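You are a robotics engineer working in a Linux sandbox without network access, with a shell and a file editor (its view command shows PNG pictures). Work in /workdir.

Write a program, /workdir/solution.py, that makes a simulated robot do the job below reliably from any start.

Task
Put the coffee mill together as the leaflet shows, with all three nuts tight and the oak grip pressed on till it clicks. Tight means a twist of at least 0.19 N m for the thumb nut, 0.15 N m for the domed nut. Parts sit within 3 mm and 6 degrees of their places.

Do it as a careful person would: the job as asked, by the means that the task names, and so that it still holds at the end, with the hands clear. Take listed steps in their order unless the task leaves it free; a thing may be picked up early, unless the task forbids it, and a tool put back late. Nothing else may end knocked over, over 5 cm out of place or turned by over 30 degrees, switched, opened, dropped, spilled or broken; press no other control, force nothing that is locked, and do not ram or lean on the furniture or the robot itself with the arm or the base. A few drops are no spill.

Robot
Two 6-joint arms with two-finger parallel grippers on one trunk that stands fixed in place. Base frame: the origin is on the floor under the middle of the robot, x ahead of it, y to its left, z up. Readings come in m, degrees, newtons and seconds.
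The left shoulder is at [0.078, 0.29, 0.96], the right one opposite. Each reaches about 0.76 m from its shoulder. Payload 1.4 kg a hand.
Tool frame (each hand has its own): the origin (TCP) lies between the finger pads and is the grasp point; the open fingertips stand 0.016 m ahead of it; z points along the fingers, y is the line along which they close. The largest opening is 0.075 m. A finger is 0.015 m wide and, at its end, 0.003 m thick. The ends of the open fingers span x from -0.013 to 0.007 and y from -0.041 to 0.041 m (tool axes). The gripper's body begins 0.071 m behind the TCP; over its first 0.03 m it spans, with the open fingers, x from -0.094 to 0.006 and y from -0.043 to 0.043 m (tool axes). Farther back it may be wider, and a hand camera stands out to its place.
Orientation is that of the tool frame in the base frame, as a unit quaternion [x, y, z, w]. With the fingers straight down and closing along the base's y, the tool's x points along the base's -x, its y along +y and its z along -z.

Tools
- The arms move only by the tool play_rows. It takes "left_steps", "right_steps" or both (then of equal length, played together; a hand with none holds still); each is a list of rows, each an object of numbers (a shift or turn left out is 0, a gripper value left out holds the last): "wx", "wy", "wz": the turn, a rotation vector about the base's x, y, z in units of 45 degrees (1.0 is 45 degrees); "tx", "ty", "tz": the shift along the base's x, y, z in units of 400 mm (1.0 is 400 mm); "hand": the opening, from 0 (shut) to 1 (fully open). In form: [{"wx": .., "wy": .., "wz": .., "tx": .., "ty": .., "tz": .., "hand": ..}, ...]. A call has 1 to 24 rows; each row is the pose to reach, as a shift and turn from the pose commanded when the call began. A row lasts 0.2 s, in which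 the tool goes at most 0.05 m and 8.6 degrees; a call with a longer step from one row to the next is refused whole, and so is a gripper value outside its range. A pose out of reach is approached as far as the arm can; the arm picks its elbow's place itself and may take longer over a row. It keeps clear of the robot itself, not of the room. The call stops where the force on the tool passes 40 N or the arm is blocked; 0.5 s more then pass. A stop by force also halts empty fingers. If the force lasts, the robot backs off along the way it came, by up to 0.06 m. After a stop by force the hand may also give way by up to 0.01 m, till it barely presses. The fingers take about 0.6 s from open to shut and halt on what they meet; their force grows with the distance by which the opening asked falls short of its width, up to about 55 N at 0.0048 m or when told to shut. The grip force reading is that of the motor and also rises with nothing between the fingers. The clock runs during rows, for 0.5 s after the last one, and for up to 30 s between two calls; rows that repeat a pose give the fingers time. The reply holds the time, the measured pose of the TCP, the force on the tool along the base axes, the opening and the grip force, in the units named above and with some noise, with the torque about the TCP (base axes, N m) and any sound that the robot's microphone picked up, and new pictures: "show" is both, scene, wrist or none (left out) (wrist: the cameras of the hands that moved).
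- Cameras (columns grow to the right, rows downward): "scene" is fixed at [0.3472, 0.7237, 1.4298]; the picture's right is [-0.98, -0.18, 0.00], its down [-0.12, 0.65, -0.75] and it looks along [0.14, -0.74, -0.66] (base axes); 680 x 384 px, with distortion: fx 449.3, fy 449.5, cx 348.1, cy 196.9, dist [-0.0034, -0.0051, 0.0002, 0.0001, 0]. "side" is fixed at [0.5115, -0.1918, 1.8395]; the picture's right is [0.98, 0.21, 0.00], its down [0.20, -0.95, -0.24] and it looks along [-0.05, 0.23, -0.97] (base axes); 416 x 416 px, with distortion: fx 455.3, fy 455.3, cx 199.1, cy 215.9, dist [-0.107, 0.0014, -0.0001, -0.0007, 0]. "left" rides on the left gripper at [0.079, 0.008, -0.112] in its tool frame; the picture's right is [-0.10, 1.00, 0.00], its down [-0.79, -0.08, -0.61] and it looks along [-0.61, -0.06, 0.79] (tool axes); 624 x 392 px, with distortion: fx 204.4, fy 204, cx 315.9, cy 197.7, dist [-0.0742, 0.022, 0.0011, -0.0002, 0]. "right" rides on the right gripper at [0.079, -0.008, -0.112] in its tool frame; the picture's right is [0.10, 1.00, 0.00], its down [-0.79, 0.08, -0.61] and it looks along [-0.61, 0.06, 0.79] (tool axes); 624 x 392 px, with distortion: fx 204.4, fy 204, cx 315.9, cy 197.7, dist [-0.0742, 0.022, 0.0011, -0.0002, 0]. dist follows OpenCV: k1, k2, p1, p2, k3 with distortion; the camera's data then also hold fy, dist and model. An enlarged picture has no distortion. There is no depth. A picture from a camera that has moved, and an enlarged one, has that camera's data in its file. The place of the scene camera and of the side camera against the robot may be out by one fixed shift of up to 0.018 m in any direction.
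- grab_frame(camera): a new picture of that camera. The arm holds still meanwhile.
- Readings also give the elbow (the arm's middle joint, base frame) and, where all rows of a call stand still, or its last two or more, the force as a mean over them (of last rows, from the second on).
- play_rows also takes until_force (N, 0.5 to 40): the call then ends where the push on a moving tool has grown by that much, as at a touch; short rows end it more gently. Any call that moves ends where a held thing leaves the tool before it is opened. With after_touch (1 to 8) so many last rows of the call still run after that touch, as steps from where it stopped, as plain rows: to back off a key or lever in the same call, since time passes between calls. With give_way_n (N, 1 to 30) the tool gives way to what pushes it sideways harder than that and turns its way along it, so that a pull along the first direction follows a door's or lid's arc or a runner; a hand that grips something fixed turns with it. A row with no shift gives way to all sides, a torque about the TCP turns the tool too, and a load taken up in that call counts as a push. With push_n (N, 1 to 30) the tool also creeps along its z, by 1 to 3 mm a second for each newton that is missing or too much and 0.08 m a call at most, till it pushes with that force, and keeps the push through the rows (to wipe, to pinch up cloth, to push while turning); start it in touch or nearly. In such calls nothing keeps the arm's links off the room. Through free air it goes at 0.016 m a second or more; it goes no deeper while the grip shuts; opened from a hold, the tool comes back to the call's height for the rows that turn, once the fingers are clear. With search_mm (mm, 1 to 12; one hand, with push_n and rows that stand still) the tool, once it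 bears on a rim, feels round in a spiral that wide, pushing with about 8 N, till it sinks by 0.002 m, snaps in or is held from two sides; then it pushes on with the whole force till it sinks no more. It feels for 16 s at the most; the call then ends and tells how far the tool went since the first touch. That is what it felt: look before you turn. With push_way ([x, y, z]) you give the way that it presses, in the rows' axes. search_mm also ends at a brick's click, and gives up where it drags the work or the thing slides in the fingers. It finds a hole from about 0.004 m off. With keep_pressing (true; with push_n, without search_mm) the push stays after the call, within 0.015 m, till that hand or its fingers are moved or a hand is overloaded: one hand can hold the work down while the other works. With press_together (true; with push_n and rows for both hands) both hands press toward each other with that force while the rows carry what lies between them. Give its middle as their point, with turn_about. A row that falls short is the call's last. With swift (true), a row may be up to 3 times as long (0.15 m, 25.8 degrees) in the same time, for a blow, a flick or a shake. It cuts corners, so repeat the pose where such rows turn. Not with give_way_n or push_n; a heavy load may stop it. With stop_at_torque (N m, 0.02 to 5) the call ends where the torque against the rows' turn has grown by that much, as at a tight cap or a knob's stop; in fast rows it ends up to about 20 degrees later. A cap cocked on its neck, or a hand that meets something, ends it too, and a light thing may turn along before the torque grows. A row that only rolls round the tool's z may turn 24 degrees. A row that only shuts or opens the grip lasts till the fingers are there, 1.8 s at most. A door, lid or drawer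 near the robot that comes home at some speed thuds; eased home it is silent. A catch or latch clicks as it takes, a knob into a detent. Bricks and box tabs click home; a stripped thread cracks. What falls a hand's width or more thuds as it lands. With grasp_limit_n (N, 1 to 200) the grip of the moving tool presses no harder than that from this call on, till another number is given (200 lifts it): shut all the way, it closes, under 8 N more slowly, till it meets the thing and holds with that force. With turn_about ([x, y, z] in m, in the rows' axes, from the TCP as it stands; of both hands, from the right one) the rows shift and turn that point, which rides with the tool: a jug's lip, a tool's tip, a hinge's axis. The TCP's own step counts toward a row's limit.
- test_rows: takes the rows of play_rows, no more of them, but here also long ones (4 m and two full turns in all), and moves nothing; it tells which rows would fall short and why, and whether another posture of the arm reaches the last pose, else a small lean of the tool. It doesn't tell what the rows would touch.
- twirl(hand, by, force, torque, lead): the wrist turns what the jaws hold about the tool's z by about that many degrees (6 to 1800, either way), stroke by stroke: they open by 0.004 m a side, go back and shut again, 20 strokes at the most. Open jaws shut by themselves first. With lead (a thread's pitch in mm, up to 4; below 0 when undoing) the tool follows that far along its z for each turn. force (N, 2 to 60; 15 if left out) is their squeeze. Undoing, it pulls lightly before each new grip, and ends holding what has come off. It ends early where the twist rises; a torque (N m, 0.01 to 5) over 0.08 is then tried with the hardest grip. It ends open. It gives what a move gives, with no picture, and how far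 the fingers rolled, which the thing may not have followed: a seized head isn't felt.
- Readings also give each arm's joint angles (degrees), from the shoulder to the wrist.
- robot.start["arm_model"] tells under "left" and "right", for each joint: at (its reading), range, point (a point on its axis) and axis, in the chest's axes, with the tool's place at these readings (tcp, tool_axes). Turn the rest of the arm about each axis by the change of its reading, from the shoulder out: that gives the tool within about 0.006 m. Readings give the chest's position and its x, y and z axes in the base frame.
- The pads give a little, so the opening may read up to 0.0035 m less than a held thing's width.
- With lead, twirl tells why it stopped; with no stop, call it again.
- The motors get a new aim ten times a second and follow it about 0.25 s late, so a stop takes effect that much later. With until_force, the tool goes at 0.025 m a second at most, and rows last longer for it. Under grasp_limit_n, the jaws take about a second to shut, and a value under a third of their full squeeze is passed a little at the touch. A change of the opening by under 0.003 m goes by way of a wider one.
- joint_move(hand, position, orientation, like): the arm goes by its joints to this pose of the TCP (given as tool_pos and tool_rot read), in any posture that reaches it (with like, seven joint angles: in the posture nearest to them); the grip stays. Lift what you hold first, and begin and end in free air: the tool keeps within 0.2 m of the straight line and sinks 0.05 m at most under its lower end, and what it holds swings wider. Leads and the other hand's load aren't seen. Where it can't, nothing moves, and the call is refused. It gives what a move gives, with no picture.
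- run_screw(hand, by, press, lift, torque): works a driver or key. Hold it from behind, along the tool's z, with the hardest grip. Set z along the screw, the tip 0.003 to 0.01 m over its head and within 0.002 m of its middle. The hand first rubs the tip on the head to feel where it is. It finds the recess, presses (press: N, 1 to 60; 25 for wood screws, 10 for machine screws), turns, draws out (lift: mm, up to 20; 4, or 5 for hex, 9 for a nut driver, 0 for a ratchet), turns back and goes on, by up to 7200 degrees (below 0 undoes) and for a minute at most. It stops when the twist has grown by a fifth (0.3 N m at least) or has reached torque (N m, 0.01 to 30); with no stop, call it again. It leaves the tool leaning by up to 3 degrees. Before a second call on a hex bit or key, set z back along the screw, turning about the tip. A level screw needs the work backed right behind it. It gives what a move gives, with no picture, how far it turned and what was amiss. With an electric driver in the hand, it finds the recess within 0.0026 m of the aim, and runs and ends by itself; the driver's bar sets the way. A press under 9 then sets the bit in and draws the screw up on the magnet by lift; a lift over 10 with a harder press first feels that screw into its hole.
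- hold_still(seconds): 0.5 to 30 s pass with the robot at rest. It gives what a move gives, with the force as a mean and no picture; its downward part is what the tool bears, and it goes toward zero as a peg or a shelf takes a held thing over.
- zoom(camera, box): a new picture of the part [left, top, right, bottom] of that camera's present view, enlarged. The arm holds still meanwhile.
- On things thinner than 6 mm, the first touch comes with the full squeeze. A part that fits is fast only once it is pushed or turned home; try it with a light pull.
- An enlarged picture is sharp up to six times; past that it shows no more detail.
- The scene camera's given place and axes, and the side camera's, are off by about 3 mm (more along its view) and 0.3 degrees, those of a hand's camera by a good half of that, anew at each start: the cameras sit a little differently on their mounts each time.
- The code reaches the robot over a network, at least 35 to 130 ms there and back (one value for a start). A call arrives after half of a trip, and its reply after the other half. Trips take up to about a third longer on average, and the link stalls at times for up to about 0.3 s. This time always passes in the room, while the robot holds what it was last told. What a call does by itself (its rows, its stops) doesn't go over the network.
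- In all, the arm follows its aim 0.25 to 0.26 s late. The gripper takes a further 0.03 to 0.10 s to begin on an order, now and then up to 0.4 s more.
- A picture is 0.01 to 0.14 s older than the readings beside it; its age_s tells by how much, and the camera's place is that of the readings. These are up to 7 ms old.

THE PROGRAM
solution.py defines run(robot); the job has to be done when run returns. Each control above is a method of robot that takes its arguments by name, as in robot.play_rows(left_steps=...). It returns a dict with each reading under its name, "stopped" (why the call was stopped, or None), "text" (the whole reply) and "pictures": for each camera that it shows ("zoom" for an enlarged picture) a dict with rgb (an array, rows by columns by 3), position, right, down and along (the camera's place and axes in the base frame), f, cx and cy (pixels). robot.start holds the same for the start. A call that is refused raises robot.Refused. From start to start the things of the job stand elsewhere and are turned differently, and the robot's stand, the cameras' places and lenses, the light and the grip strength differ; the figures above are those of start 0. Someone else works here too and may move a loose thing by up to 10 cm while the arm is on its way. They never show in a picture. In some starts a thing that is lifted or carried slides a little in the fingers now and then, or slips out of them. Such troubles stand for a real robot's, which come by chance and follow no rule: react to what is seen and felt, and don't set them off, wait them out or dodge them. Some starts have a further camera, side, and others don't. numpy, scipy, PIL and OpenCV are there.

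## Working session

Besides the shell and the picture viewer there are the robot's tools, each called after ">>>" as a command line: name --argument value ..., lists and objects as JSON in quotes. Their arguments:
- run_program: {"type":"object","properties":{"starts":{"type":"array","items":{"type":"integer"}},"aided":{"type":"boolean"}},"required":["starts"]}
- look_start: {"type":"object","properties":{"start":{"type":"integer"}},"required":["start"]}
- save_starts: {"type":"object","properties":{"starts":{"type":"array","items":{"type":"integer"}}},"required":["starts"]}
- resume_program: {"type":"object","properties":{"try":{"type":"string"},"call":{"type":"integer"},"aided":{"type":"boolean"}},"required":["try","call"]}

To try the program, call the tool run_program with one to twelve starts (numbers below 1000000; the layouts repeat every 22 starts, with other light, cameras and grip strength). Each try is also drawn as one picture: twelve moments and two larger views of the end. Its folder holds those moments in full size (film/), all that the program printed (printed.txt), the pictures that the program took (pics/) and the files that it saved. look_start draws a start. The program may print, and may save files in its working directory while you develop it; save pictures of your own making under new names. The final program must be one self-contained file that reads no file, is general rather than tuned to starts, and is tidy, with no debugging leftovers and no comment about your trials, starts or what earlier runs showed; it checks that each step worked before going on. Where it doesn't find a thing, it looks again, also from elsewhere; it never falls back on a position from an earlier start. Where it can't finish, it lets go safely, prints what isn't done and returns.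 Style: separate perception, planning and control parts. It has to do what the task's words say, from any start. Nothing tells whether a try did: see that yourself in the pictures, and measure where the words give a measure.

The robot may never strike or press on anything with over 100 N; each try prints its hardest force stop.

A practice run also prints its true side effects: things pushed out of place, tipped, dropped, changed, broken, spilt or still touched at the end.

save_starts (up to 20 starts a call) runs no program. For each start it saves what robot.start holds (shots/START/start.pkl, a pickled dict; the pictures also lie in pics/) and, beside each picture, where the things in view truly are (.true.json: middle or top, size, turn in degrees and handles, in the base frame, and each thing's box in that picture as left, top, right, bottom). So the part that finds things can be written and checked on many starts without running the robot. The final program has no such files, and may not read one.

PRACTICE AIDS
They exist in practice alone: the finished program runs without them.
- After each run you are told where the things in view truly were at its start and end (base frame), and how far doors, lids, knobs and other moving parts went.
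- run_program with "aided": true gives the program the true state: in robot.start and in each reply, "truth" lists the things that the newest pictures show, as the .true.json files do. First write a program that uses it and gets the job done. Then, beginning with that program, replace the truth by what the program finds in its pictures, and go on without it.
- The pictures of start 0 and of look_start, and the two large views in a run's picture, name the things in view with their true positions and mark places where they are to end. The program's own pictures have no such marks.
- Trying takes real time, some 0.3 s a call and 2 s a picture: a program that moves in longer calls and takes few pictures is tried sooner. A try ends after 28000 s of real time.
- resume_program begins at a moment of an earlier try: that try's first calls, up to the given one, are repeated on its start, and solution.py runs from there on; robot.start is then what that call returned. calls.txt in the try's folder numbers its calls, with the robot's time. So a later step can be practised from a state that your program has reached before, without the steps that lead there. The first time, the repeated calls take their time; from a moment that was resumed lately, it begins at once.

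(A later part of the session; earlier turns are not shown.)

```bash
cd /workdir; cat src/i_skills.py
```

```text
from h_arm import *


# ======================================================================================
# Control: skills
# ======================================================================================

def surround(bodies, margin):
    corners = np.concatenate([body.pose(body.shape.corners[::3]) for body in bodies])
    return np.concatenate([corners + way for way in margin * np.r_[np.eye(3), -np.eye(3)]])


class Worker:
    """What the arms can do with the things of a scene. One arm works while the other is parked."""

    SURE = 0.4
    PECKS = np.array([(0, 0), (0, 0), (1, 0), (-0.5, 0.9), (-0.5, -0.9), (0, 0), (0, 0)]) * MM
    SQUARE_TURNS = np.array([0, 0, 14, -14, 28, -28, 44]) * DEG

    def __init__(self, arms, scene):
        self.arms, self.scene, self.planner = arms, scene, Planner(scene, arms)

    # ---- Looking ----

    def idle(self, arm):
        return self.arms[1 - self.arms.index(arm)]

    def sight(self, arm, bodies, cov, margin, view=None):
        view = view or arm.look(surround(bodies, margin))
        fit = Fit(bodies, cov, [CHEST, *self.scene.without(*bodies)]).locate(view)
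        trace(view, fit, bodies[0].kind.name)
        return fit

    def side_view(self, arm, thing):
        """A picture of a thing at the mill from the idle arm, put in place by the mill; or None."""
        other, box = self.idle(arm), self.scene.box
        goal = self.planner.lookout(other, arm)
        if np.abs(other.q - goal).max() > 8 * DEG:
            self.travel(other, goal, Arm.WIDEST)
        lid = box.pose([(x, y, LID * MM) for x in (-0.07, 0.07) for y in (-0.07, 0.07)])
        view = other.look(np.r_[surround([thing], 0.012), lid])
        view.riders += gripper(arm.tool, arm.opening)
        fit = self.sight(other, [part for part in self.scene.mill if part is not thing], spread(4, 0.3), 0, view)
        view.move_to(box.pose @ fit.pose.inv() @ view.pose)
        return view if fit.quality > self.SURE else None

    def sight_twice(self, arm, thing, cov):
        """Fit a thing at the mill to the pictures of both arms: one alone tells its depth poorly."""
        near = arm.look(surround([thing], 0.008))
        fit = self.sight(arm, [thing], cov, 0, near)
        side = self.side_view(arm, thing)
        if side is None or fit.quality < self.SURE:
            return fit
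        ray = unit(fit.pose(thing.shape.centre) - near.pose.p)
        doubt = spread(0.5, 1.5) + block_diag(np.outer(ray, ray) * (3 * MM) ** 2, np.zeros((3, 3)))
        both = Fit([Body(thing.shape, fit.pose)], doubt, fit.others).slide(side).refine([near, side], 3, 3)
        trace(side, both, 'both')
        return both if both.quality > self.SURE else fit

    def watch(self, arm, thing, slack):
        """Look at a thing at rest, which lies within about the slack (mm) of its supposed place."""
        if thing is self.scene.box:
            return self.watch_mill(arm, slack)
        view = arm.look(surround([thing], 3 * slack * MM))
        fit = self.sight(arm, [thing], spread([slack, slack, slack / 2], [0.4, 0.4, slack]), 0, view)
        colour = off_colour(fit.pose(thing.shape.skin), COLOURS[thing.kind], [view], [*fit.bodies, *fit.others])
        log('  colour', colour)
        if fit.quality < self.SURE or colour > 6:
            raise Lost(thing)
        thing.pose = fit.pose

    def watch_mill(self, arm, slack, view=None):
        view = view or arm.look(surround(self.scene.mill, slack * MM))
        fit = self.sight(arm, [part for part in self.scene.mill if part.kind not in (CRANK, GRIP)], spread(slack, [0.4, 0.4, slack / 2]), 0, view)
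        if fit.quality < self.SURE:
            raise Lost(self.scene.box)
        self.scene.move_mill(fit.pose)
        return view

    def watch_load(self, arm, at_mill=False):
        """See how the load sits in the fingers; it may have slid. Returns whether it was seen."""
        thing, fits = arm.load, []
        for shift, turn in (([1.5, 1, 1.5], [1.5, 3, 1.5]), ([5, 1, 5], [3, 12, 3])):
            cov = spread(shift, turn, arm.tool.R, thing.pose.p - arm.tool.p)
            fits.append(self.sight_twice(arm, thing, cov) if at_mill else self.sight(arm, [thing], cov, 0.005 + 2 * shift[0] * MM))
            if fits[0].quality > 0.55:
                break
        fit = fits[-1] if fits[-1].quality > fits[0].quality + 0.05 else fits[0]
        if fit.quality > self.SURE:
            thing.pose, arm.hold = fit.pose, arm.tool.inv() @ fit.pose
        return fit.quality > self.SURE

    def check_load(self, arm, at_mill=False):
        if not self.watch_load(arm, at_mill):
            raise Trouble(f"the {arm.load.kind.name} is not seen in the fingers")

    # ---- Travelling ----

    def travel(self, arm, goal, opening=None, least=None):
        load = arm.load and arm.hold(arm.load.shape.skin)
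        least = least or (0.03 if arm.load else 0.06)
        for _ in range(3):
            path = route(arm, goal, max(opening or 0, arm.opening), self.planner.relief(arm.load), load, least)
            stop = arm.play(path, opening)
            status(arm, 'travel')
            if stop != Arm.SHORT:
                break
        if stop:
            raise Trouble(f"the {arm.side} arm was stopped: {stop}")

    def park(self, arm):
        goal = arm.station(PARK)
        if norm(arm.tool.p - arm.calibration.tool(goal).p) > 0.03:
            self.travel(arm, goal)

    def reach(self, arm, tool, opening=None):
        goal = arm.calibration.joints(tool)
        if goal is None:
            raise Trouble(f"the {arm.side} arm does not reach")
        self.park(self.idle(arm))
        self.travel(arm, goal, opening)

    # ---- Taking and leaving ----

    def close_on(self, move):
        """Put the fingers round a thing and shut them."""
        arm, thing, grasp = move.arm, move.thing, move.grasp
        thing.pose = move.start
        back = standoff(thing, thing.pose @ grasp.tool)
        self.reach(arm, (thing.pose @ grasp.tool).moved(back), grasp.width + SPARE)
        self.watch(arm, thing, 4)
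        if norm(move.start.step_to(thing.pose) * [1, 1, 1, 0, 0, 0.05]) > 0.01:
            raise Trouble(f"the {thing.kind.name} has moved")
        tool = thing.pose @ grasp.tool
        arm.line(tool.moved(back), tool.moved(unit(back) * max(norm(back) - 0.016, 0.012)), pace=0.015)
        self.watch(arm, thing, 1.5)
        arm.settle(thing.pose @ grasp.tool, 1.7 * MM, 0.008)
        log('  off', (arm.tool.inv() @ thing.pose @ grasp.tool).p / MM)
        hold = arm.tool.inv() @ thing.pose
        arm.grip(0, thing.kind.squeeze)
        status(arm, 'grip')
        if abs(arm.opening + 1.5 * MM - grasp.width) > 4 * MM:
            self.planner.shunned.append((arm, arm.tool))
            self.let_go(arm, thing, grasp.width + SPARE)
            raise Lost(thing)
        arm.load, arm.hold, arm.width = thing, hold, arm.opening

    def take(self, move):
        arm, thing = move.arm, move.thing
        self.close_on(move)
        arm.line(*[arm.wanted.moved(shift) for shift in self.planner.lift_off(thing)], pace=0.01)
        status(arm, 'lift')
        self.check_load(arm)

    def let_go(self, arm, thing, opening, back=None):
        arm.load = None
        arm.grip(opening)
        arm.lose_aim()
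        arm.line(arm.tool.moved(standoff(thing, arm.tool) if back is None else back), pace=0.015)

    def leave(self, move):
        """Put the load down on the table."""
        arm, thing = move.arm, move.thing
        self.reach(arm, move.end.moved(0.023 * UP) @ arm.hold.inv())
        self.watch_load(arm)
        arm.line(move.end.moved(0.004 * UP) @ arm.hold.inv(), pace=0.01)
        arm.line(move.end.moved(-0.004 * UP) @ arm.hold.inv(), pace=0.003, touching=True)
        status(arm, 'down')
        self.let_go(arm, thing, move.grasp.width + SPARE)
        thing.pose = thing.kind.settled(thing.pose)
        self.watch(arm, thing, 2)
        thing.pose = thing.kind.settled(thing.pose)

    def rake(self, move):
        """Press the shut fingertips on a thing and draw it over the table."""
        arm, thing, shift = move.arm, move.thing, move.end.p - move.start.p

        def at(up):
            return (thing.pose @ move.grasp.tool).moved(up * UP)

        self.reach(arm, at(0.025), 0)
        self.watch(arm, thing, 4)
        arm.line(at(0.01), pace=0.01)
        self.watch(arm, thing, 1.5)
        arm.settle(at(0.005), 1.5 * MM, 0.005)
        arm.line(at(-0.008), pace=0.003, touching=True)
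        status(arm, 'pressed')
        arm.line(at(-0.008).moved(shift), pace=0.005, touching=True)
        status(arm, 'raked')
        thing.pose = thing.pose.moved((arm.tool.p - at(0).p) * [1, 1, 0])
        arm.line(arm.tool.moved(0.025 * UP), pace=0.01)
        self.watch(arm, thing, 5)
        thing.pose = thing.kind.settled(thing.pose)

    def shift(self, move):
        """Bring a thing to another place on the table."""
        log('SHIFT', move.thing.kind.name, move.cost, move.arm.side, 'rake' * (move.grasp.width == 0), move.start.p, move.end.p,
            'lean', np.arccos(-(move.start @ move.grasp.tool).R[2, 2] * 0.99999) / DEG, 'tilt', move.end.tilt / DEG)
        if move.grasp.width == 0:
            self.rake(move)
        else:
            self.take(move)
            self.leave(move)

    def free_hand(self, arm):
        """Put what the arm holds, if anything, on a free place of the table."""
        if arm.load:
            move = self.planner.setting_down(arm)
            if not move.arm:
                raise Trouble(f"there is no room to put the {arm.load.kind.name} down")
            self.leave(move)

    def lower(self, arm):
        """Let go of what the arm holds, if anything, on whatever lies beneath it."""
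        if arm.load:
            heights, skin = self.planner.relief(arm.load).heights, arm.load.pose(arm.load.shape.skin)
            arm.line(arm.tool.moved(-UP * max((skin[:, 2] - heights[FLOOR.index(skin)]).min(), 0)), pace=0.01, touching=True)
            self.let_go(arm, arm.load, arm.opening + SPARE)

    def drag(self, move):
        """Slide the box over the table."""
        arm, box = move.arm, move.thing
        if not arm:
            raise Trouble("no hand can take hold of the box")
        self.close_on(move)
        start, step = box.pose, box.pose.step_to(move.end)
        try:
            arm.line(*[start.nudged(step * share).moved(0.002 * UP) @ arm.hold.inv() for share in np.linspace(0.1, 1, 10)],
                     pace=0.012, touching=True)
            arm.line(arm.wanted.nudged(box.pose.step_to(move.end) * [1, 1, 0, 0, 0, 1]), pace=0.006, touching=True)
            status(arm, 'dragged')
        finally:
            self.let_go(arm, box, move.grasp.width + SPARE)
        self.watch_mill(arm, 3)
        log('  box off goal', box.pose.step_to(move.end) / np.repeat([MM, DEG], 3))

    # ---- Fitting ----

    def align(self, arm, place, within, point=(0, 0, 0)):
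        """Bring the load to a pose in the box's frame, minding most a point of it."""
        thing, box, mark = arm.load, self.scene.box, Pose(point)
        for _ in range(8):
            miss = (thing.pose @ mark).step_to(box.pose @ place @ mark)
            log('  miss', miss / np.repeat([MM, DEG], 3))
            if norm(miss[3:]) > 1.6 * DEG or norm(miss[:3]) > 4 * MM:
                arm.line(box.pose @ place @ arm.hold.inv(), pace=0.005)
            elif norm(miss[:2]) > within:
                arm.nudge(thing.pose(point), miss[:3], miss[5])
            else:
                return

    def sink(self, arm, depth, pace):
        arm.line(arm.wanted.moved(-self.scene.box.pose.R[:, 2] * depth), pace=pace, touching=True)

    def height(self, thing):
        return self.scene.box.pose.local(thing.pose.p)[2]

    def thread(self, arm, place, gate, seat):
        """Pass the load's foot through an opening; where it meets the rim, look again and try beside, or turned."""
        thing, box, aligned = arm.load, self.scene.box, place.R
        for attempt, (offset, turn) in enumerate(zip(self.PECKS, self.SQUARE_TURNS)):
            if gate == SQUARE * MM:
                offset, place.R = 0, rot_z(turn) @ aligned
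            above = Pose([*place.p[:2] + offset, gate + 0.003], place.R)
            arm.line(box.pose @ above @ arm.hold.inv(), pace=0.006)
            self.watch_mill(arm, 1)
            if thing.kind is GRIP:
                place.p[:2] = self.watch_pin(arm)[:2]
                above.p[:2] = place.p[:2] + offset
            if attempt:
                self.check_load(arm, at_mill=True)
            self.align(arm, above, seat.play)
            self.sink(arm, self.height(thing) - max(gate - 0.008, seat.rest - 0.003), 0.002)
            short = self.height(thing) - gate
            status(arm, f'gate {short / MM:.1f} at {(box.pose.local(thing.pose.p) - place.p)[:2] / MM}')
            if short < -min(4 * MM, 0.55 * (gate - seat.rest)):
                return
            arm.line(arm.tool.moved(0.004 * UP), pace=0.004)
        self.planner.shunned.append((arm, box.pose @ place @ arm.hold.inv()))
        arm.line(arm.tool.moved((seat.over + 0.014 - self.height(thing)) * UP), pace=0.006)
        raise Trouble(f"the {thing.kind.name} does not go in")

    def insert(self, move, seat):
        """Thread the load through its gates and leave it where it comes to rest."""
        arm, thing, box = move.arm, move.thing, self.scene.box
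        place = box.pose.inv() @ move.end
        over = Pose([*place.p[:2], seat.over + 0.014], place.R)
        self.reach(arm, box.pose @ over @ arm.hold.inv())
        self.watch_mill(arm, 3)
        self.check_load(arm, at_mill=True)
        slid = move.grasp.tool.step_to(arm.hold.inv())
        if norm(slid[:3]) > 4 * MM or norm(slid[3:]) > 8 * DEG:
            log('SLID', slid / np.repeat([MM, DEG], 3))
            if rate(arm, (box.pose @ place @ arm.hold.inv()).moved(0.002 * UP), arm.opening, self.planner.relief(thing)) == NEVER:
                raise Trouble(f"the {thing.kind.name} has slid in the fingers")
        arm.line(box.pose @ over.moved(-0.006 * UP) @ arm.hold.inv(), pace=0.004)
        if seat.over > seat.gates[0]:
            self.align(arm, over.moved(-0.006 * UP), 1.5 * MM)
        for gate in seat.gates:
            self.thread(arm, place, gate, seat)
        self.sink(arm, box.pose.local((arm.wanted @ arm.hold).p)[2] - seat.rest + 0.003, 0.005)
        status(arm, f'home {(self.height(thing) - seat.rest) / MM:.1f}')
        if thing.kind is GRIP:
            self.press(arm)
        self.let_go(arm, thing, move.grasp.width + 8 * MM)
        self.confirm(arm, thing, seat, place)

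    def confirm(self, arm, thing, seat, place):
        """Check that a part has come to rest in its seat."""
        rest = place.p[2] if thing.kind is GRIP else seat.rest
        thing.pose = self.scene.box.pose @ Pose([*place.p[:2], rest], place.R)
        miss = self.inspect(arm, thing, place)
        if norm(miss[:2]) > 3 * MM or not -4 * MM < miss[2] < rest - place.p[2] + 4 * MM:
            raise Trouble(f"the {thing.kind.name} is not in its place")
        self.scene.seated[seat] = thing

    def watch_square(self, arm):
        """See how the spindle's square stands."""
        spindle = self.scene.first(SPINDLE)
        top = Body(SPINDLE_TOP, spindle.pose)
        self.watch_mill(arm, 1)
        views = [view for view in (arm.look(surround([top], 0.008)), self.side_view(arm, top)) if view]
        turns = np.arange(0, 90, 7.5) * DEG
        fits = [[Fit([Body(SPINDLE_TOP, spindle.pose @ upright((0, 0, 0), turn))], spread(0.7, [0.5, 0.5, 0.5]),
                     self.scene.without(spindle)).locate(view) for view in views] for turn in turns]
        merits = np.array([np.mean([fit.quality for fit in pair]) for pair in fits])
        log('SQUARE', np.array([[fit.quality for fit in pair] for pair in fits]).T, (self.scene.box.pose.inv() @ spindle.pose).yaw / DEG)
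        for view, fit in zip(views, fits[merits.argmax()]): trace(view, fit, 'square')
        if merits.max() > merits[0] + 0.04:
            spindle.pose = spindle.pose @ upright((0, 0, 0), turns[merits.argmax()])

    def press(self, arm):
        """Press the load down till it is heard to click, or yields no more."""
        for _ in range(8):
            self.sink(arm, 0.003, 0.002)
            status(arm, f'press {self.height(arm.load) / MM:.1f}')
            if any(sound in arm.reply["text"] for sound in ("snap", "click")):
                return self.sink(arm, 0.003, 0.002)

    def inspect(self, arm, thing, place):
        """Measure how far a part lies from its place in the box's frame."""
        box, before = self.scene.box, self.scene.box.pose.inv() @ thing.pose
        self.watch_mill(arm, 2)
        thing.pose = box.pose @ before
        if thing.kind is DRAWER:
            fit = self.sight(arm, [thing], spread([0.5, 6, 0.5], 0.5, box.pose.R), 0.008)
        else:
            fit = self.sight_twice(arm, thing, spread([0.7, 0.7, 2], [1, 5 if thing.kind is CRANK else 1, 3], thing.pose.R))
        if fit.quality < self.SURE:
            raise Lost(thing)
        thing.pose = fit.pose
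        miss = place.step_to(box.pose.inv() @ thing.pose)
        log('  SEATED', thing.kind.name, miss / np.repeat([MM, DEG], 3))
        return miss

    def slide_drawer(self, move):
        """Set the drawer's rear end on the ledge of the box and slide it most of the way in."""
        arm, drawer, box = move.arm, move.thing, self.scene.box
        out = Pose(Planner.DRAWER_OUT.p + 1.4 * MM * UP, rot_x(-0.7 * DEG))
        self.reach(arm, box.pose @ out.moved([0, -0.004, 0.03]) @ arm.hold.inv())
        self.check_load(arm)
        self.watch_mill(arm, 3)
        for _ in range(3):
            arm.line(box.pose @ out.moved(0.004 * UP) @ arm.hold.inv(), pace=0.007)
            self.watch_mill(arm, 1)
            self.align(arm, out.moved(0.004 * UP), 1.2 * MM, (0, 0.116, 0))
            self.sink(arm, box.pose.local(drawer.pose([0, 0.116, 0]))[2] - (LEDGE - 2) * MM, 0.003)
            status(arm, f'ledge {box.pose.local(drawer.pose([0, 0.116, 0])) / MM}')
            arm.line(arm.wanted.moved(0.016 * box.pose.R[:, 1]), pace=0.004, touching=True)
            status(arm, f'entered {box.pose.local(drawer.pose([0, 0.116, 0])) / MM}')
            if box.pose.local(drawer.pose.p)[1] > out.p[1] + 0.008:
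                break
            self.check_load(arm)
        else:
            self.planner.shunned.append((arm, box.pose @ Planner.DRAWER_IN @ arm.hold.inv()))
            arm.line(box.pose @ out.moved([0, -0.004, 0.01]) @ arm.hold.inv(), pace=0.007)
            raise Trouble("the drawer does not enter the box")
        arm.line(box.pose @ Planner.DRAWER_IN @ arm.hold.inv(), pace=0.008, touching=True)
        status(arm, f'in {box.pose.local(drawer.pose.p) / MM}')
        self.let_go(arm, drawer, move.grasp.width + 8 * MM, -0.05 * arm.tool.R[:, 2])
        self.inspect(arm, drawer, Planner.DRAWER_IN)
        self.scene.seated[SEATS[0]] = drawer

    def push_drawer(self, drawer):
        box = self.scene.box
        move = self.planner.pushing(box.pose, self.planner.relief(drawer))
        arm = move.arm
        if not arm:
            raise Trouble("no arm can push the drawer home")

        def at(out, up=0.0):
            return box.pose @ SEATS[0].pose.moved([0, -out, up]) @ move.grasp.tool

        out = SEATS[0].pose.p[1] - box.pose.local(drawer.pose.p)[1] + 0.008
        self.reach(arm, at(out, 0.05), 0)
        self.watch_mill(arm, 3)
        arm.line(at(out), pace=0.012)
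        arm.line(at(-0.014), pace=0.005, touching=True)
        status(arm, 'pushed')
        drawer.pose = box.pose @ SEATS[0].pose
        arm.line(at(0.015), at(0.02, 0.05), pace=0.015)
        if norm(self.inspect(arm, drawer, SEATS[0].pose)[:2]) > 2 * MM:
            raise Trouble("the drawer is not home")

    # ---- Screwing ----

    def wind(self, arm, nut, azimuths):
        """Turn a nut through the azimuths with a light grip. Returns whether it met a twist."""
        foot = nut.pose.p
        arm.line(turning(foot, azimuths[0]), pace=0.01)
        arm.grip(0, 15)
        way = [turning(foot - 0.6 * MM * UP * k / len(azimuths), azimuth) for k, azimuth in enumerate(azimuths)]
        stop = arm.line(*way[1:], pace=0.08, swift=True, touching=True, stop_at_torque=0.12)
        status(arm, f'wound {self.height(nut) / MM:.1f} twist {arm.twist}')
        return bool(stop) or arm.twist > 0.15

    def wind_back(self, arm, foot, azimuths):
        """Open the fingers and turn them back to the first azimuth, round a nut with its foot there."""
        arm.grip(0.036)
        now = wrap(np.arctan2(*-arm.tool.R[1::-1, 0]) - azimuths.mean()) + azimuths.mean()
        arm.lose_aim()
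        arm.line(*[turning(foot, a) for a in np.linspace(now, azimuths[0], 10)], pace=0.13, swift=True)

    def tighten(self, arm, nut, azimuths, twist):
        """Turn on in small steps with the hardest grip. Returns whether the twist was reached."""
        arm.line(turning(nut.pose.p, azimuths[0]), pace=0.01)
        arm.grip(0)
        turned, strained, firm = 0.0, 0.0, 0
        while turned < azimuths[0] - azimuths[-1] and strained < 25 * DEG and firm < 2:
            step = (1.5 if arm.twist > 0.18 else 3) * DEG
            turned, strained = turned + step, strained + step * (arm.twist > 0.23)
            arm.line(turning(nut.pose.p, azimuths[0] - turned), touching=True, rest=3)
            log('  twist', arm.twist, 'lag', arm.tool.step_to(arm.wanted)[5] / DEG, 'turned', turned / DEG)
            firm = firm + 1 if arm.twist > twist else 0
            if turned > 40 * DEG and arm.twist < 0.1:
                return False
        return firm > 1 or strained >= 25 * DEG

    def watch_nut(self, arm, nut):
        """See the mill, and how far down its thread the nut has got."""
        view = self.watch_mill(arm, 1.5)
        nut.pose = self.sight(arm, [nut], spread([0.1, 0.1, 1], 0.1, self.scene.box.pose.R), 0, view).pose

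    def crank_at(self, turn, droop=0.0):
        return self.scene.box.pose @ Pose([0, 0, SHOULDER * MM], rot_z(turn) @ rot_y(droop))

    def watch_crank(self, arm):
        """See the mill, and which way its crank points. Returns the crank's turn in the box's frame."""
        crank, box = self.scene.first(CRANK), self.scene.box
        view = arm.look(np.concatenate([surround(self.scene.mill, 0)] + [self.crank_at(a)([[0.1, 0, 0.03]]) for a in range(6)]))
        self.watch_mill(arm, 2, view)
        others = [thing for thing in self.scene.without(crank) if thing.kind is not GRIP]
        fits = [Fit([Body(crank.shape, self.crank_at(turn, droop))], spread(0.7, [0.5, 0.5, 3]), others).refine([view], 6, 3)
                for turn, droop in np.array([*product(range(0, 360, 4), (0, 8))]) * DEG]
        fit = max(fits, key=lambda fit: fit.quality * min(fit.shown, 60))
        trace(view, fit, 'crank')
        if fit.quality < self.SURE:
            raise Trouble("the crank is not to be seen on the spindle")
        turn = (box.pose.inv() @ fit.pose).yaw
        change = self.crank_at(turn) @ crank.pose.inv()
        for thing in self.scene.mill:
            if thing.kind in (CRANK, GRIP):
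                thing.pose = change @ thing.pose
        return turn

    def watch_pin(self, arm):
        """See where the tip of the crank's pin is in the box's frame."""
        crank, box = self.scene.first(CRANK), self.scene.box
        crank.pose = self.crank_at((box.pose.inv() @ crank.pose).yaw)
        fit = self.sight_twice(arm, crank, spread(0.7, [0.5, 0.5, 2]))
        if fit.quality > self.SURE:
            crank.pose = fit.pose
        log('  pin', box.pose.local(crank.pose([PIN * MM, 0, 0.034])) / MM)
        return box.pose.local(crank.pose([PIN * MM, 0, 0.034]))

    def hover(self, nut):
        """Bring a hand over a nut. Returns the arm, and the azimuths through which it can turn there."""
        arm, azimuths = self.planner.stroke(nut.pose, self.planner.relief(nut))
        if len(azimuths) < 7:
            raise Trouble(f"no arm can turn the {nut.kind.name}")
        log('HOVER', arm.side, azimuths[[0, -1]] / DEG)
        self.reach(arm, turning(nut.pose.p + 0.035 * UP, azimuths[0]), 0.036)
        self.watch_mill(arm, 3)
        return arm, azimuths

    def screw(self, nut, seat):
        """Run a nut down and tighten it. For the domed nut, the other hand keeps the crank from turning."""
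        arm, azimuths = self.hover(nut)
        holder = self.idle(arm)
        if nut.kind is DOME:
            azimuths = self.brace(holder, arm, azimuths)
        for _ in range(40):
            stiff = self.wind(arm, nut, azimuths)
            self.wind_back(arm, nut.pose.p, azimuths)
            self.watch_nut(arm, nut)
            if stiff and self.height(nut) < seat.pose.p[2] + 3.5 * MM:
                tight = self.tighten(arm, nut, azimuths, seat.twist)
                self.wind_back(arm, nut.pose.p, azimuths)
                self.watch_nut(arm, nut)
                if tight:
                    break
        else:
            raise Trouble(f"the {nut.kind.name} does not get tight")
        log('  TIGHT', self.height(nut) / MM)
        arm.line(arm.tool.moved(0.035 * UP), pace=0.015)
        if nut.kind is DOME:
            holder.line(holder.tool.moved(-0.06 * holder.tool.R[:, 2]), pace=0.015)
            self.watch_crank(arm)

    def brace(self, arm, turner, azimuths):
        """Put an arm's shut fingers in the crank's way. Returns the azimuths left to the turning hand."""
        self.watch_crank(turner)
        move, azimuths = self.planner.bracing(arm, turner, azimuths)
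        if not move.arm:
            raise Trouble("no hand can hold the crank")
        log('BRACE', move.cost, move.end.p, move.end.R[:, 2], move.end.R[:, 0], azimuths[[0, -1]] / DEG)
        place = self.scene.box.pose.inv() @ move.end
        self.wind_back(turner, self.scene.first(DOME).pose.p + 0.035 * UP, azimuths)
        self.travel(arm, arm.calibration.joints(move.end.moved(-0.06 * move.end.R[:, 2])), 0)
        self.watch_mill(arm, 3)
        arm.settle(self.scene.box.pose @ place, 2 * MM, 0.012)
        status(arm, 'braced')
        self.watch_mill(turner, 3)
        return azimuths

    def set_crank(self):
        """Turn the tight domed nut, and the crank with it, till the crank points along the bridge."""
        nut, crank = self.scene.first(DOME), self.scene.first(CRANK)
        turn = (self.scene.box.pose.inv() @ crank.pose).yaw
        if abs(turn) < 2.5 * DEG:
            return
        arm, azimuths = self.hover(nut)
        for _ in range(8):
            turn = self.watch_crank(arm)
            log('  crank at', turn / DEG)
            if abs(turn) < 2.5 * DEG:
                break
            turn = min(turn % (2 * np.pi), azimuths[0] - azimuths[-1]) if abs(turn) > 20 * DEG else turn
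            first = azimuths[0] + min(turn, 0)
            self.wind_back(arm, nut.pose.p + 0.035 * UP, np.r_[first, azimuths[1:]])
            arm.line(turning(nut.pose.p, first), pace=0.01)
            arm.grip(0, 15)
            arm.line(*[turning(nut.pose.p, first - a) for a in np.linspace(0, turn, 10)[1:]], pace=0.03, touching=True)
            arm.grip(0.036)
            arm.lose_aim()
            arm.line(arm.tool.moved(0.035 * UP), pace=0.015)
        else:
            raise Trouble("the crank does not stay along the bridge")
```

```bash
cd /workdir; cat src/j_job.py src/h_arm.py
```

```text
from i_skills import *


# ======================================================================================
# Control: looking over the table
# ======================================================================================

class Surveyor:
    """Takes the hand cameras over the table to calibrate them and to find the parts."""

    STATIONS = np.array([(-10, 4, 88, 80, 0, 0), (-15, 30, 62, 82, -8, 60), (5, 38, 52, 82, 10, 95), (15, 28, 56, 76, 0, 0),
                         (28, 34, 60, 84, 0, -90), (45, 22, 72, 54, 5, 10), (50, 32, 62, 84, -5, 0), (62, 28, 62, 82, 12, -65),
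                         (52, 4, 88, 82, -10, -30), (25, 0, 97, 70, 15, 40)])
    ELSEWHERE = np.array([-8, 4, -9, -5, 0, 15])
    HALVES = ([32, 50, 312, 226], [312, 50, 592, 226])

    def __init__(self, arms):
        self.arms, self.shots = arms, []

    def pictures(self, arm):
        return [arm.look()] + [arm.zoom(half) for half in self.HALVES]

    def survey(self):
        """A first scene. Each further call adds pictures from elsewhere."""
        stations = self.STATIONS + self.ELSEWHERE * bool(self.shots)
        for arm in self.arms:
            arm.play([arm.station(PARK)], Arm.WIDEST)
        for arm in self.arms:
            for station in stations:
                arm.play([arm.station(station)])
                self.shots.append((arm.calibration, arm.q, self.pictures(arm)))
            arm.play([arm.station(PARK)])
        keep_survey(self.shots)
        adjustment = Adjustment(self.shots)
        views = [view for _, _, group in self.shots for view in group]
        things = Finder(views, BENCH, 5, np.ones(FLOOR.shape)).find_all([BOX, DRAWER, HOPPER, BRIDGE, CRANK, WHEEL, COLLAR, NUT, NUT])
        for thing in things:
            thing.pose = thing.kind.settled(thing.pose)
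        adjustment.level(things)
        things = Finder(views, BENCH, 1.5, table_top(adjustment.views, things)).find_all(KIT)
        compare(things)
        if not any(thing.kind is BOX for thing in things):
            raise Trouble("the box is not to be seen")
        self.shots = []
        return Scene(things, table_top(adjustment.views, things), strange_heights(adjustment.places[adjustment.sure], things))

    def outlooks(self, worker, place):
        """Arms and joints at which the hand is clear above the mill, those with the best view of the place first."""
        points = np.array([[*place[:2], TABLE + 0.01] + 0.02 * k * heading(2.4 * k) for k in range(6)])
        options = []
        for arm, station in product(self.arms, [*self.STATIONS, *self.STATIONS + self.ELSEWHERE]):
            q = lifted(arm, arm.station(station), TABLE + 0.26, hand_skin(75))[-1]
            view = View(arm.lens["rgb"], arm.lens["f"], (arm.lens["cx"], arm.lens["cy"]), arm.calibration.camera(q),
                        gripper(arm.calibration.tool(q), Arm.WIDEST))
            sharp = view.inside(view.project(points), 50).mean()
            options.append(((1 + sharp) * view.sees(points, worker.scene.things).mean() / norm(view.pose.p - points[0]), arm, q))
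        return [(arm, q) for _, arm, q in sorted(options, key=lambda option: -option[0])]

    def search(self, worker, kinds, known, place, rounds=4):
        """Look for parts round a place, then from ever more outlooks over ever more of the table."""
        outlooks, views, found = self.outlooks(worker, place), [], []
        for first, last, reach in ((0, 4, 0.15), (4, 9, 0.3), (9, 20, 1), (20, 40, 1))[:rounds]:
            for arm, q in sorted(outlooks[first:last], key=lambda outlook: (outlook[0].side, outlook[1][0])):
                worker.park(worker.idle(arm))
                worker.travel(arm, q, Arm.WIDEST, least=0.24)
                views += self.pictures(arm)
            grid = Grid(np.maximum(place[:2] - reach, BENCH.low), np.minimum(place[:2] + reach, BENCH.high), BENCH.cell)
            found = Finder(views, grid, 2, worker.scene.top).find_all(kinds, known)
            log('SEARCH', [kind.name for kind in kinds], place, last, [(t.kind.name, t.centre, round(t.merit, 2), round(t.pose.tilt / DEG)) for t in found])
            keep_views(views, kinds, known, grid)
            if len(found) == len(kinds) and all(thing.merit > 0.5 for thing in found):
                break
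        return found


# ======================================================================================
# The job
# ======================================================================================

class Job:
    """The steps of the leaflet. Each can be begun anew after a trouble, from what is then known."""

    ATTEMPTS = 10

    def __init__(self, robot):
        self.arms = [Arm(robot, side) for side in SIDES]
        self.surveyor = Surveyor(self.arms)
        self.scene = self.worker = self.planner = None
        self.steps = [("find the parts", self.survey), ("make room for the work", self.make_room),
                      *((f"fit the {seat.kind.name}", partial(self.assemble, seat)) for seat in SEATS),
                      ("take the hands clear", self.withdraw)]

    def survey(self):
        self.scene = self.surveyor.survey()
        self.worker = Worker(self.arms, self.scene)
        self.planner = self.worker.planner

    def search(self, kinds, place, rounds=4):
        self.scene.adopt(self.surveyor.search(self.worker, kinds, self.scene.things, place, rounds))

    def shift(self, thing, reserved=0, depth=2):
        """Bring a part to a handier place, or else something that hinders that. Returns whether anything was moved."""
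        planner = self.planner
        move = planner.shifting(thing, planner.relief(thing), reserved)
        if move.arm:
            self.worker.shift(move)
            return True
        fixed = [other for other in planner.fixed() if other is not thing]
        bare = Relief(self.scene, fixed)
        move = cheapest(planner.takings(thing, bare))
        move = move if move.arm else planner.raking(thing, bare)
        if not move.arm or not depth:
            return False
        cells = planner.trace(move)
        return any(self.shift(other, cells | reserved, depth - 1) for other in planner.in_the_way(cells) if other not in (thing, *fixed))

    def clear(self, cells):
        for _ in range(20):
            things = [thing for thing in self.planner.in_the_way(cells) if thing not in self.planner.fixed()
                      and (thing.kind is not DRAWER or thing in self.planner.in_the_way(cells & Planner.TAKEN))]
            if not things:
                return
            if not any(self.shift(thing, cells) for thing in things):
                break
        raise Trouble("the box's way cannot be cleared")

    def gather(self):
        """Fetch, as far as that can be done now, the parts that will be out of reach when their turn comes."""
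        for thing in self.scene.loose():
            for _ in range(6 * (thing not in self.planner.fixed())):
                if cheapest(self.planner.takings(thing, self.planner.later(thing, False))).cost < 3.5 or not self.shift(thing):
                    break

    def make_room(self):
        """Slide the box to where both arms can work on it."""
        planner, box = self.planner, self.scene.box
        plan = planner.work_place()
        if plan.cost == NEVER:
            raise Trouble("there is no place where the arms can work on the box")
        log('work place', plan.cost, plan.arm and plan.arm.side, plan.end.p, plan.end.yaw / DEG, 'from', box.pose.p, box.pose.yaw / DEG)
        planner.site, planner.reserved = plan.end, planner.swept(plan.end)
        self.clear(planner.reserved | (planner.trace(plan) if plan.arm else 0))
        self.gather()
        behind = box.pose.p + [0.08, 0, 0]
        if plan.arm:
            self.worker.drag(planner.dragging(plan.end, self.scene.loose()))
        planner.site, planner.reserved = None, planner.swept(box.pose)
        doubtful = self.scene.missing() + [thing.kind for thing in self.scene.loose() if thing.shape.radius < 0.04 and thing.merit < 0.7]
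        if doubtful:
            self.search(doubtful, behind, 1)

    def fit(self, seat):
        """Bring a part into its seat."""
        scene, worker = self.scene, self.worker
        for _ in range(12):
            if seat in scene.seated:
                return
            if not scene.loose(seat.kind):
                self.search([seat.kind], scene.box.pose.p)
            if not scene.loose(seat.kind):
                raise Trouble(f"the {seat.kind.name} is nowhere to be seen")
            move, seats = self.planner.next_move(seat)
            if not move.arm:
                if not any(self.shift(thing) for thing in scene.loose(seat.kind)):
                    break
            elif not seats:
                worker.shift(move)
            else:
                log('MOVE', seat.kind.name, move.cost, move.arm.side, move.start.p, 'lean', np.arccos(-(move.end @ move.grasp.tool).R[2, 2]) / DEG)
                worker.take(move)
                worker.slide_drawer(move) if seat.kind is DRAWER else worker.insert(move, seat)
        raise Trouble(f"the {seat.kind.name} is out of reach")

    def assemble(self, seat):
        scene, worker = self.scene, self.worker
        if seat.kind in (DRAWER, SPACER) and seat not in scene.seated:
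            self.gather()
        if seat.kind is DRAWER and seat not in scene.seated:
            self.clear(self.planner.reserved & Planner.LANE)
        if seat.kind is GRIP:
            worker.set_crank()
        self.fit(seat)
        arm = min(self.arms, key=lambda arm: norm(arm.tool.p - scene.seated[seat].centre))
        if seat.kind is DRAWER:
            worker.push_drawer(scene.seated[seat])
            self.planner.reserved[:] = 0
        elif seat.kind is COLLAR:
            worker.watch_square(arm)
        elif seat.kind is GRIP:
            worker.watch_crank(arm)
            worker.set_crank()
        elif seat.twist:
            checkpoint(self)
            worker.screw(scene.seated[seat], seat)

    def withdraw(self):
        for arm in sorted(self.arms, key=lambda arm: -arm.tool.p[2]):
            self.worker.park(arm)

    def recover(self, trouble):
        """Empty the hands, and find again what was lost."""
        scene, worker = self.scene, self.worker
        lost = trouble.thing if isinstance(trouble, Lost) else None
        if lost and lost is not scene.box:
            scene.forget(lost)
        for arm in self.arms:
            worker.free_hand(arm)
        if lost is scene.box:
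            for box in self.surveyor.search(worker, [BOX], scene.loose(), lost.pose.p, 2):
                scene.move_mill(BOX.settled(box.pose))
        elif lost:
            self.search([lost.kind], lost.centre)

    def persist(self, step):
        """Try a step till it works. Returns the last trouble if it never does."""
        trouble = None
        for _ in range(self.ATTEMPTS):
            try:
                if trouble and self.scene:
                    self.recover(trouble)
                return step()
            except FAULTS as error:
                trouble = error
                log('TROUBLE', error, '' if isinstance(error, Trouble) else __import__('traceback').format_exc())
                checkpoint(self)
        return trouble

    def give_up(self):
        """Leave nothing in the hands, and the hands clear as far as they can get."""
        for arm in self.arms if self.worker else ():
            for action in (self.worker.free_hand, self.worker.lower, self.worker.park):
                with suppress(*FAULTS):
                    action(arm)

    def run(self):
        while self.steps:
            trouble = self.persist(self.steps[0][1])
            if trouble:
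                self.give_up()
                print(f"Stopped, as {trouble}. Not done: {', '.join(name for name, _ in self.steps)}.")
                return
            del self.steps[0]
            checkpoint(self)
        print("The mill is put together.")


def run(robot):
    Job(robot).run()
from g_plan import *


# ======================================================================================
# Control: one arm
# ======================================================================================

class Lost(Trouble):
    """A thing is not where it was thought to be."""

    def __init__(self, thing):
        super().__init__(f"the {thing.kind.name} is not where it was")
        self.thing = thing


def paces(step, pace):
    """How many rows a shift and turn take."""
    return int(max(norm(step[:3]), norm(step[3:]) / (170 * DEG)) / pace) + 1


class Arm:
    """Moves an arm and takes its pictures.

    The joints trail their aims by their friction, so each aim leads its goal in the way of travel."""

    FRICTION = np.array([0.23, 0.65, 0.35, 0.15, 0.22, 0.22]) * DEG
    WIDEST = 0.075
    SHORT = "out of reach"

    def __init__(self, robot, side):
        self.robot, self.side = robot, side
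        self.calibration = Calibration(side, robot.start)
        self.model = self.calibration.arm
        self.lens = robot.start["pictures"][side]
        self.load, self.hold, self.width = None, None, 0.0
        self.read(robot.start)
        self.goal = self.aim = self.q

    def read(self, reply):
        self.reply = reply
        self.q = self.model.joints(reply)
        self.opening = reply[self.side + "_opening"]
        self.force = np.array(reply[self.side + "_force"])
        self.twist = reply[self.side + "_ft_torque"][2]
        if self.load:
            self.load.pose = self.tool @ self.hold
            if self.opening < 0.5 * self.width:
                status(self, 'SLIPPED')
                thing, self.load = self.load, None
                self.lose_aim()
                raise Lost(thing)

    def call(self, name, **arguments):
        try:
            return getattr(self.robot, name)(**arguments)
        except self.robot.Refused as refusal:
            self.lose_aim()
            raise Trouble(f"the robot refused: {refusal}") from refusal

    @property
    def tool(self):
        return self.calibration.tool(self.q)

    @property
    def wanted(self):
        return self.calibration.tool(self.goal)

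    def station(self, degrees):
        """Joint angles that are given for the right arm, mirrored for the left."""
        return np.array(degrees) * DEG * [self.model.sign, 1, 1, 1, self.model.sign, self.model.sign]

    def between(self, a, b, pace):
        """Joint angles from a to b, in steps no longer than the pace."""
        n = max(paces(self.model.jacobian(q) @ (b - a), pace) for q in (a, (a + b) / 2, b))
        return [a + (b - a) * k / n for k in range(1, n + 1)]

    def play(self, path, opening=None, pace=0.045, rest=1, touching=False, **options):
        """Run through a list of joint goals. Returns why the robot stopped early, or None."""
        moving = np.ptp([self.goal, *path], axis=0) > 0.04 * DEG
        longest = 0.144 if options.get("swift") else 0.048
        aims, lead = [self.aim], np.zeros(6)
        for goal in path or [self.goal]:
            lead = np.sign(goal - self.goal) * self.FRICTION * moving
            if len(aims) == 1 and pace < 0.02:
                aims += self.between(self.aim, self.goal + lead, longest)
            for q in self.between(self.goal, goal, pace):
                aims += self.between(aims[-1], q + lead, longest)
            self.goal = goal
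        aims = aims[1:] + aims[-1:] * rest
        for first in range(0, len(aims), 24):
            origin, rows = self.model.forward(self.aim), []
            for self.aim in aims[first:first + 24]:
                step = origin.step_to(self.model.forward(self.aim)) / np.repeat([0.4, 45 * DEG], 3)
                rows.append(dict(zip(("tx", "ty", "tz", "wx", "wy", "wz"), step.tolist())))
                if opening is not None:
                    rows[-1]["hand"] = float(np.clip(opening / self.WIDEST, 0, 1))
            self.read(self.call("play_rows", **{self.side + "_steps": rows}, **options))
            stop = self.reply["stopped"] or (self.SHORT if self.SHORT in self.reply["text"] else None)
            if stop:
                status(self, 'STOP')
                if self.load:
                    self.read(self.call("hold_still", seconds=1.0))
                self.lose_aim()
                return stop
        if not touching:
            miss = self.q - self.goal
            self.aim = self.aim + np.where(np.abs(miss) > self.FRICTION, miss, 0.5 * miss * moving)
            self.goal = self.q
        return None

    def lose_aim(self):
        self.goal = self.aim = self.q

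    def line(self, *poses, pace=0.04, **options):
        """Carry the tool along straight lines."""
        path, here = [], self.wanted
        for pose in poses:
            step = here.step_to(pose)
            n = paces(step, pace)
            path += [self.calibration.joints(here.nudged(step * k / n)) for k in range(1, n + 1)]
            here = pose
        if any(q is None for q in path):
            raise Trouble("the arm does not reach")
        return self.play(path, pace=1.1 * pace, **options)

    def settle(self, pose, within, pace):
        """Go to a pose in free air, and once or twice more if the tool comes to rest off it."""
        for _ in range(3):
            self.line(pose, pace=pace)
            if norm(self.tool.p - pose.p) < within:
                return

    def wrist_step(self, point, shift, turn):
        """The change of the wrist's joints that shifts a point sideways and turns it about the upright."""
        J = (carry(point - self.tool.p) @ self.model.jacobian(self.q))[[0, 1, 5], 3:] * [[1], [1], [0.05]]
        return np.r_[0, 0, 0, np.linalg.solve(J.T @ J + 5e-5 * np.eye(3), J.T @ [*shift[:2], 0.05 * turn])]

    def nudge(self, point, shift, turn=0.0, **options):
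        """Make a small move with the wrist, whose friction is least."""
        return self.play([self.goal + self.wrist_step(point, shift, turn)], **options)

    def grip(self, opening, force=200, touching=True):
        return self.play([], opening, touching=touching, grasp_limit_n=force)

    def view(self, picture):
        return View.of(picture, self.calibration.camera(self.q), gripper(self.tool, self.opening))

    def look(self, points=None, most=6.0):
        """A picture, enlarged to the points if there are any."""
        if points is None:
            return self.view(self.call("grab_frame", camera=self.side)["pictures"][self.side])
        size = np.array(self.lens["rgb"].shape[1::-1])
        c = self.calibration.camera(self.q).local(points)
        c = np.clip(c[:, :2] / np.maximum(c[:, 2:], 0.02), -1.6, 1.6)
        square = (c ** 2).sum(1, keepdims=True)
        k1, k2 = self.lens["dist"][:2]
        pixels = np.clip(c * (1 + k1 * square + k2 * square ** 2) * self.lens["f"] + [self.lens["cx"], self.lens["cy"]], 0, size)
        box = size * np.clip((np.ptp(pixels, axis=0) / size).max(), 1 / most, 1)
        corner = np.clip((pixels.min(0) + pixels.max(0) - box) / 2, 0, size - box)
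        return self.zoom([int(x) for x in (*corner, *(corner + box))])

    def zoom(self, box):
        return self.view(self.call("zoom", camera=self.side, box=box)["pictures"]["zoom"])
```

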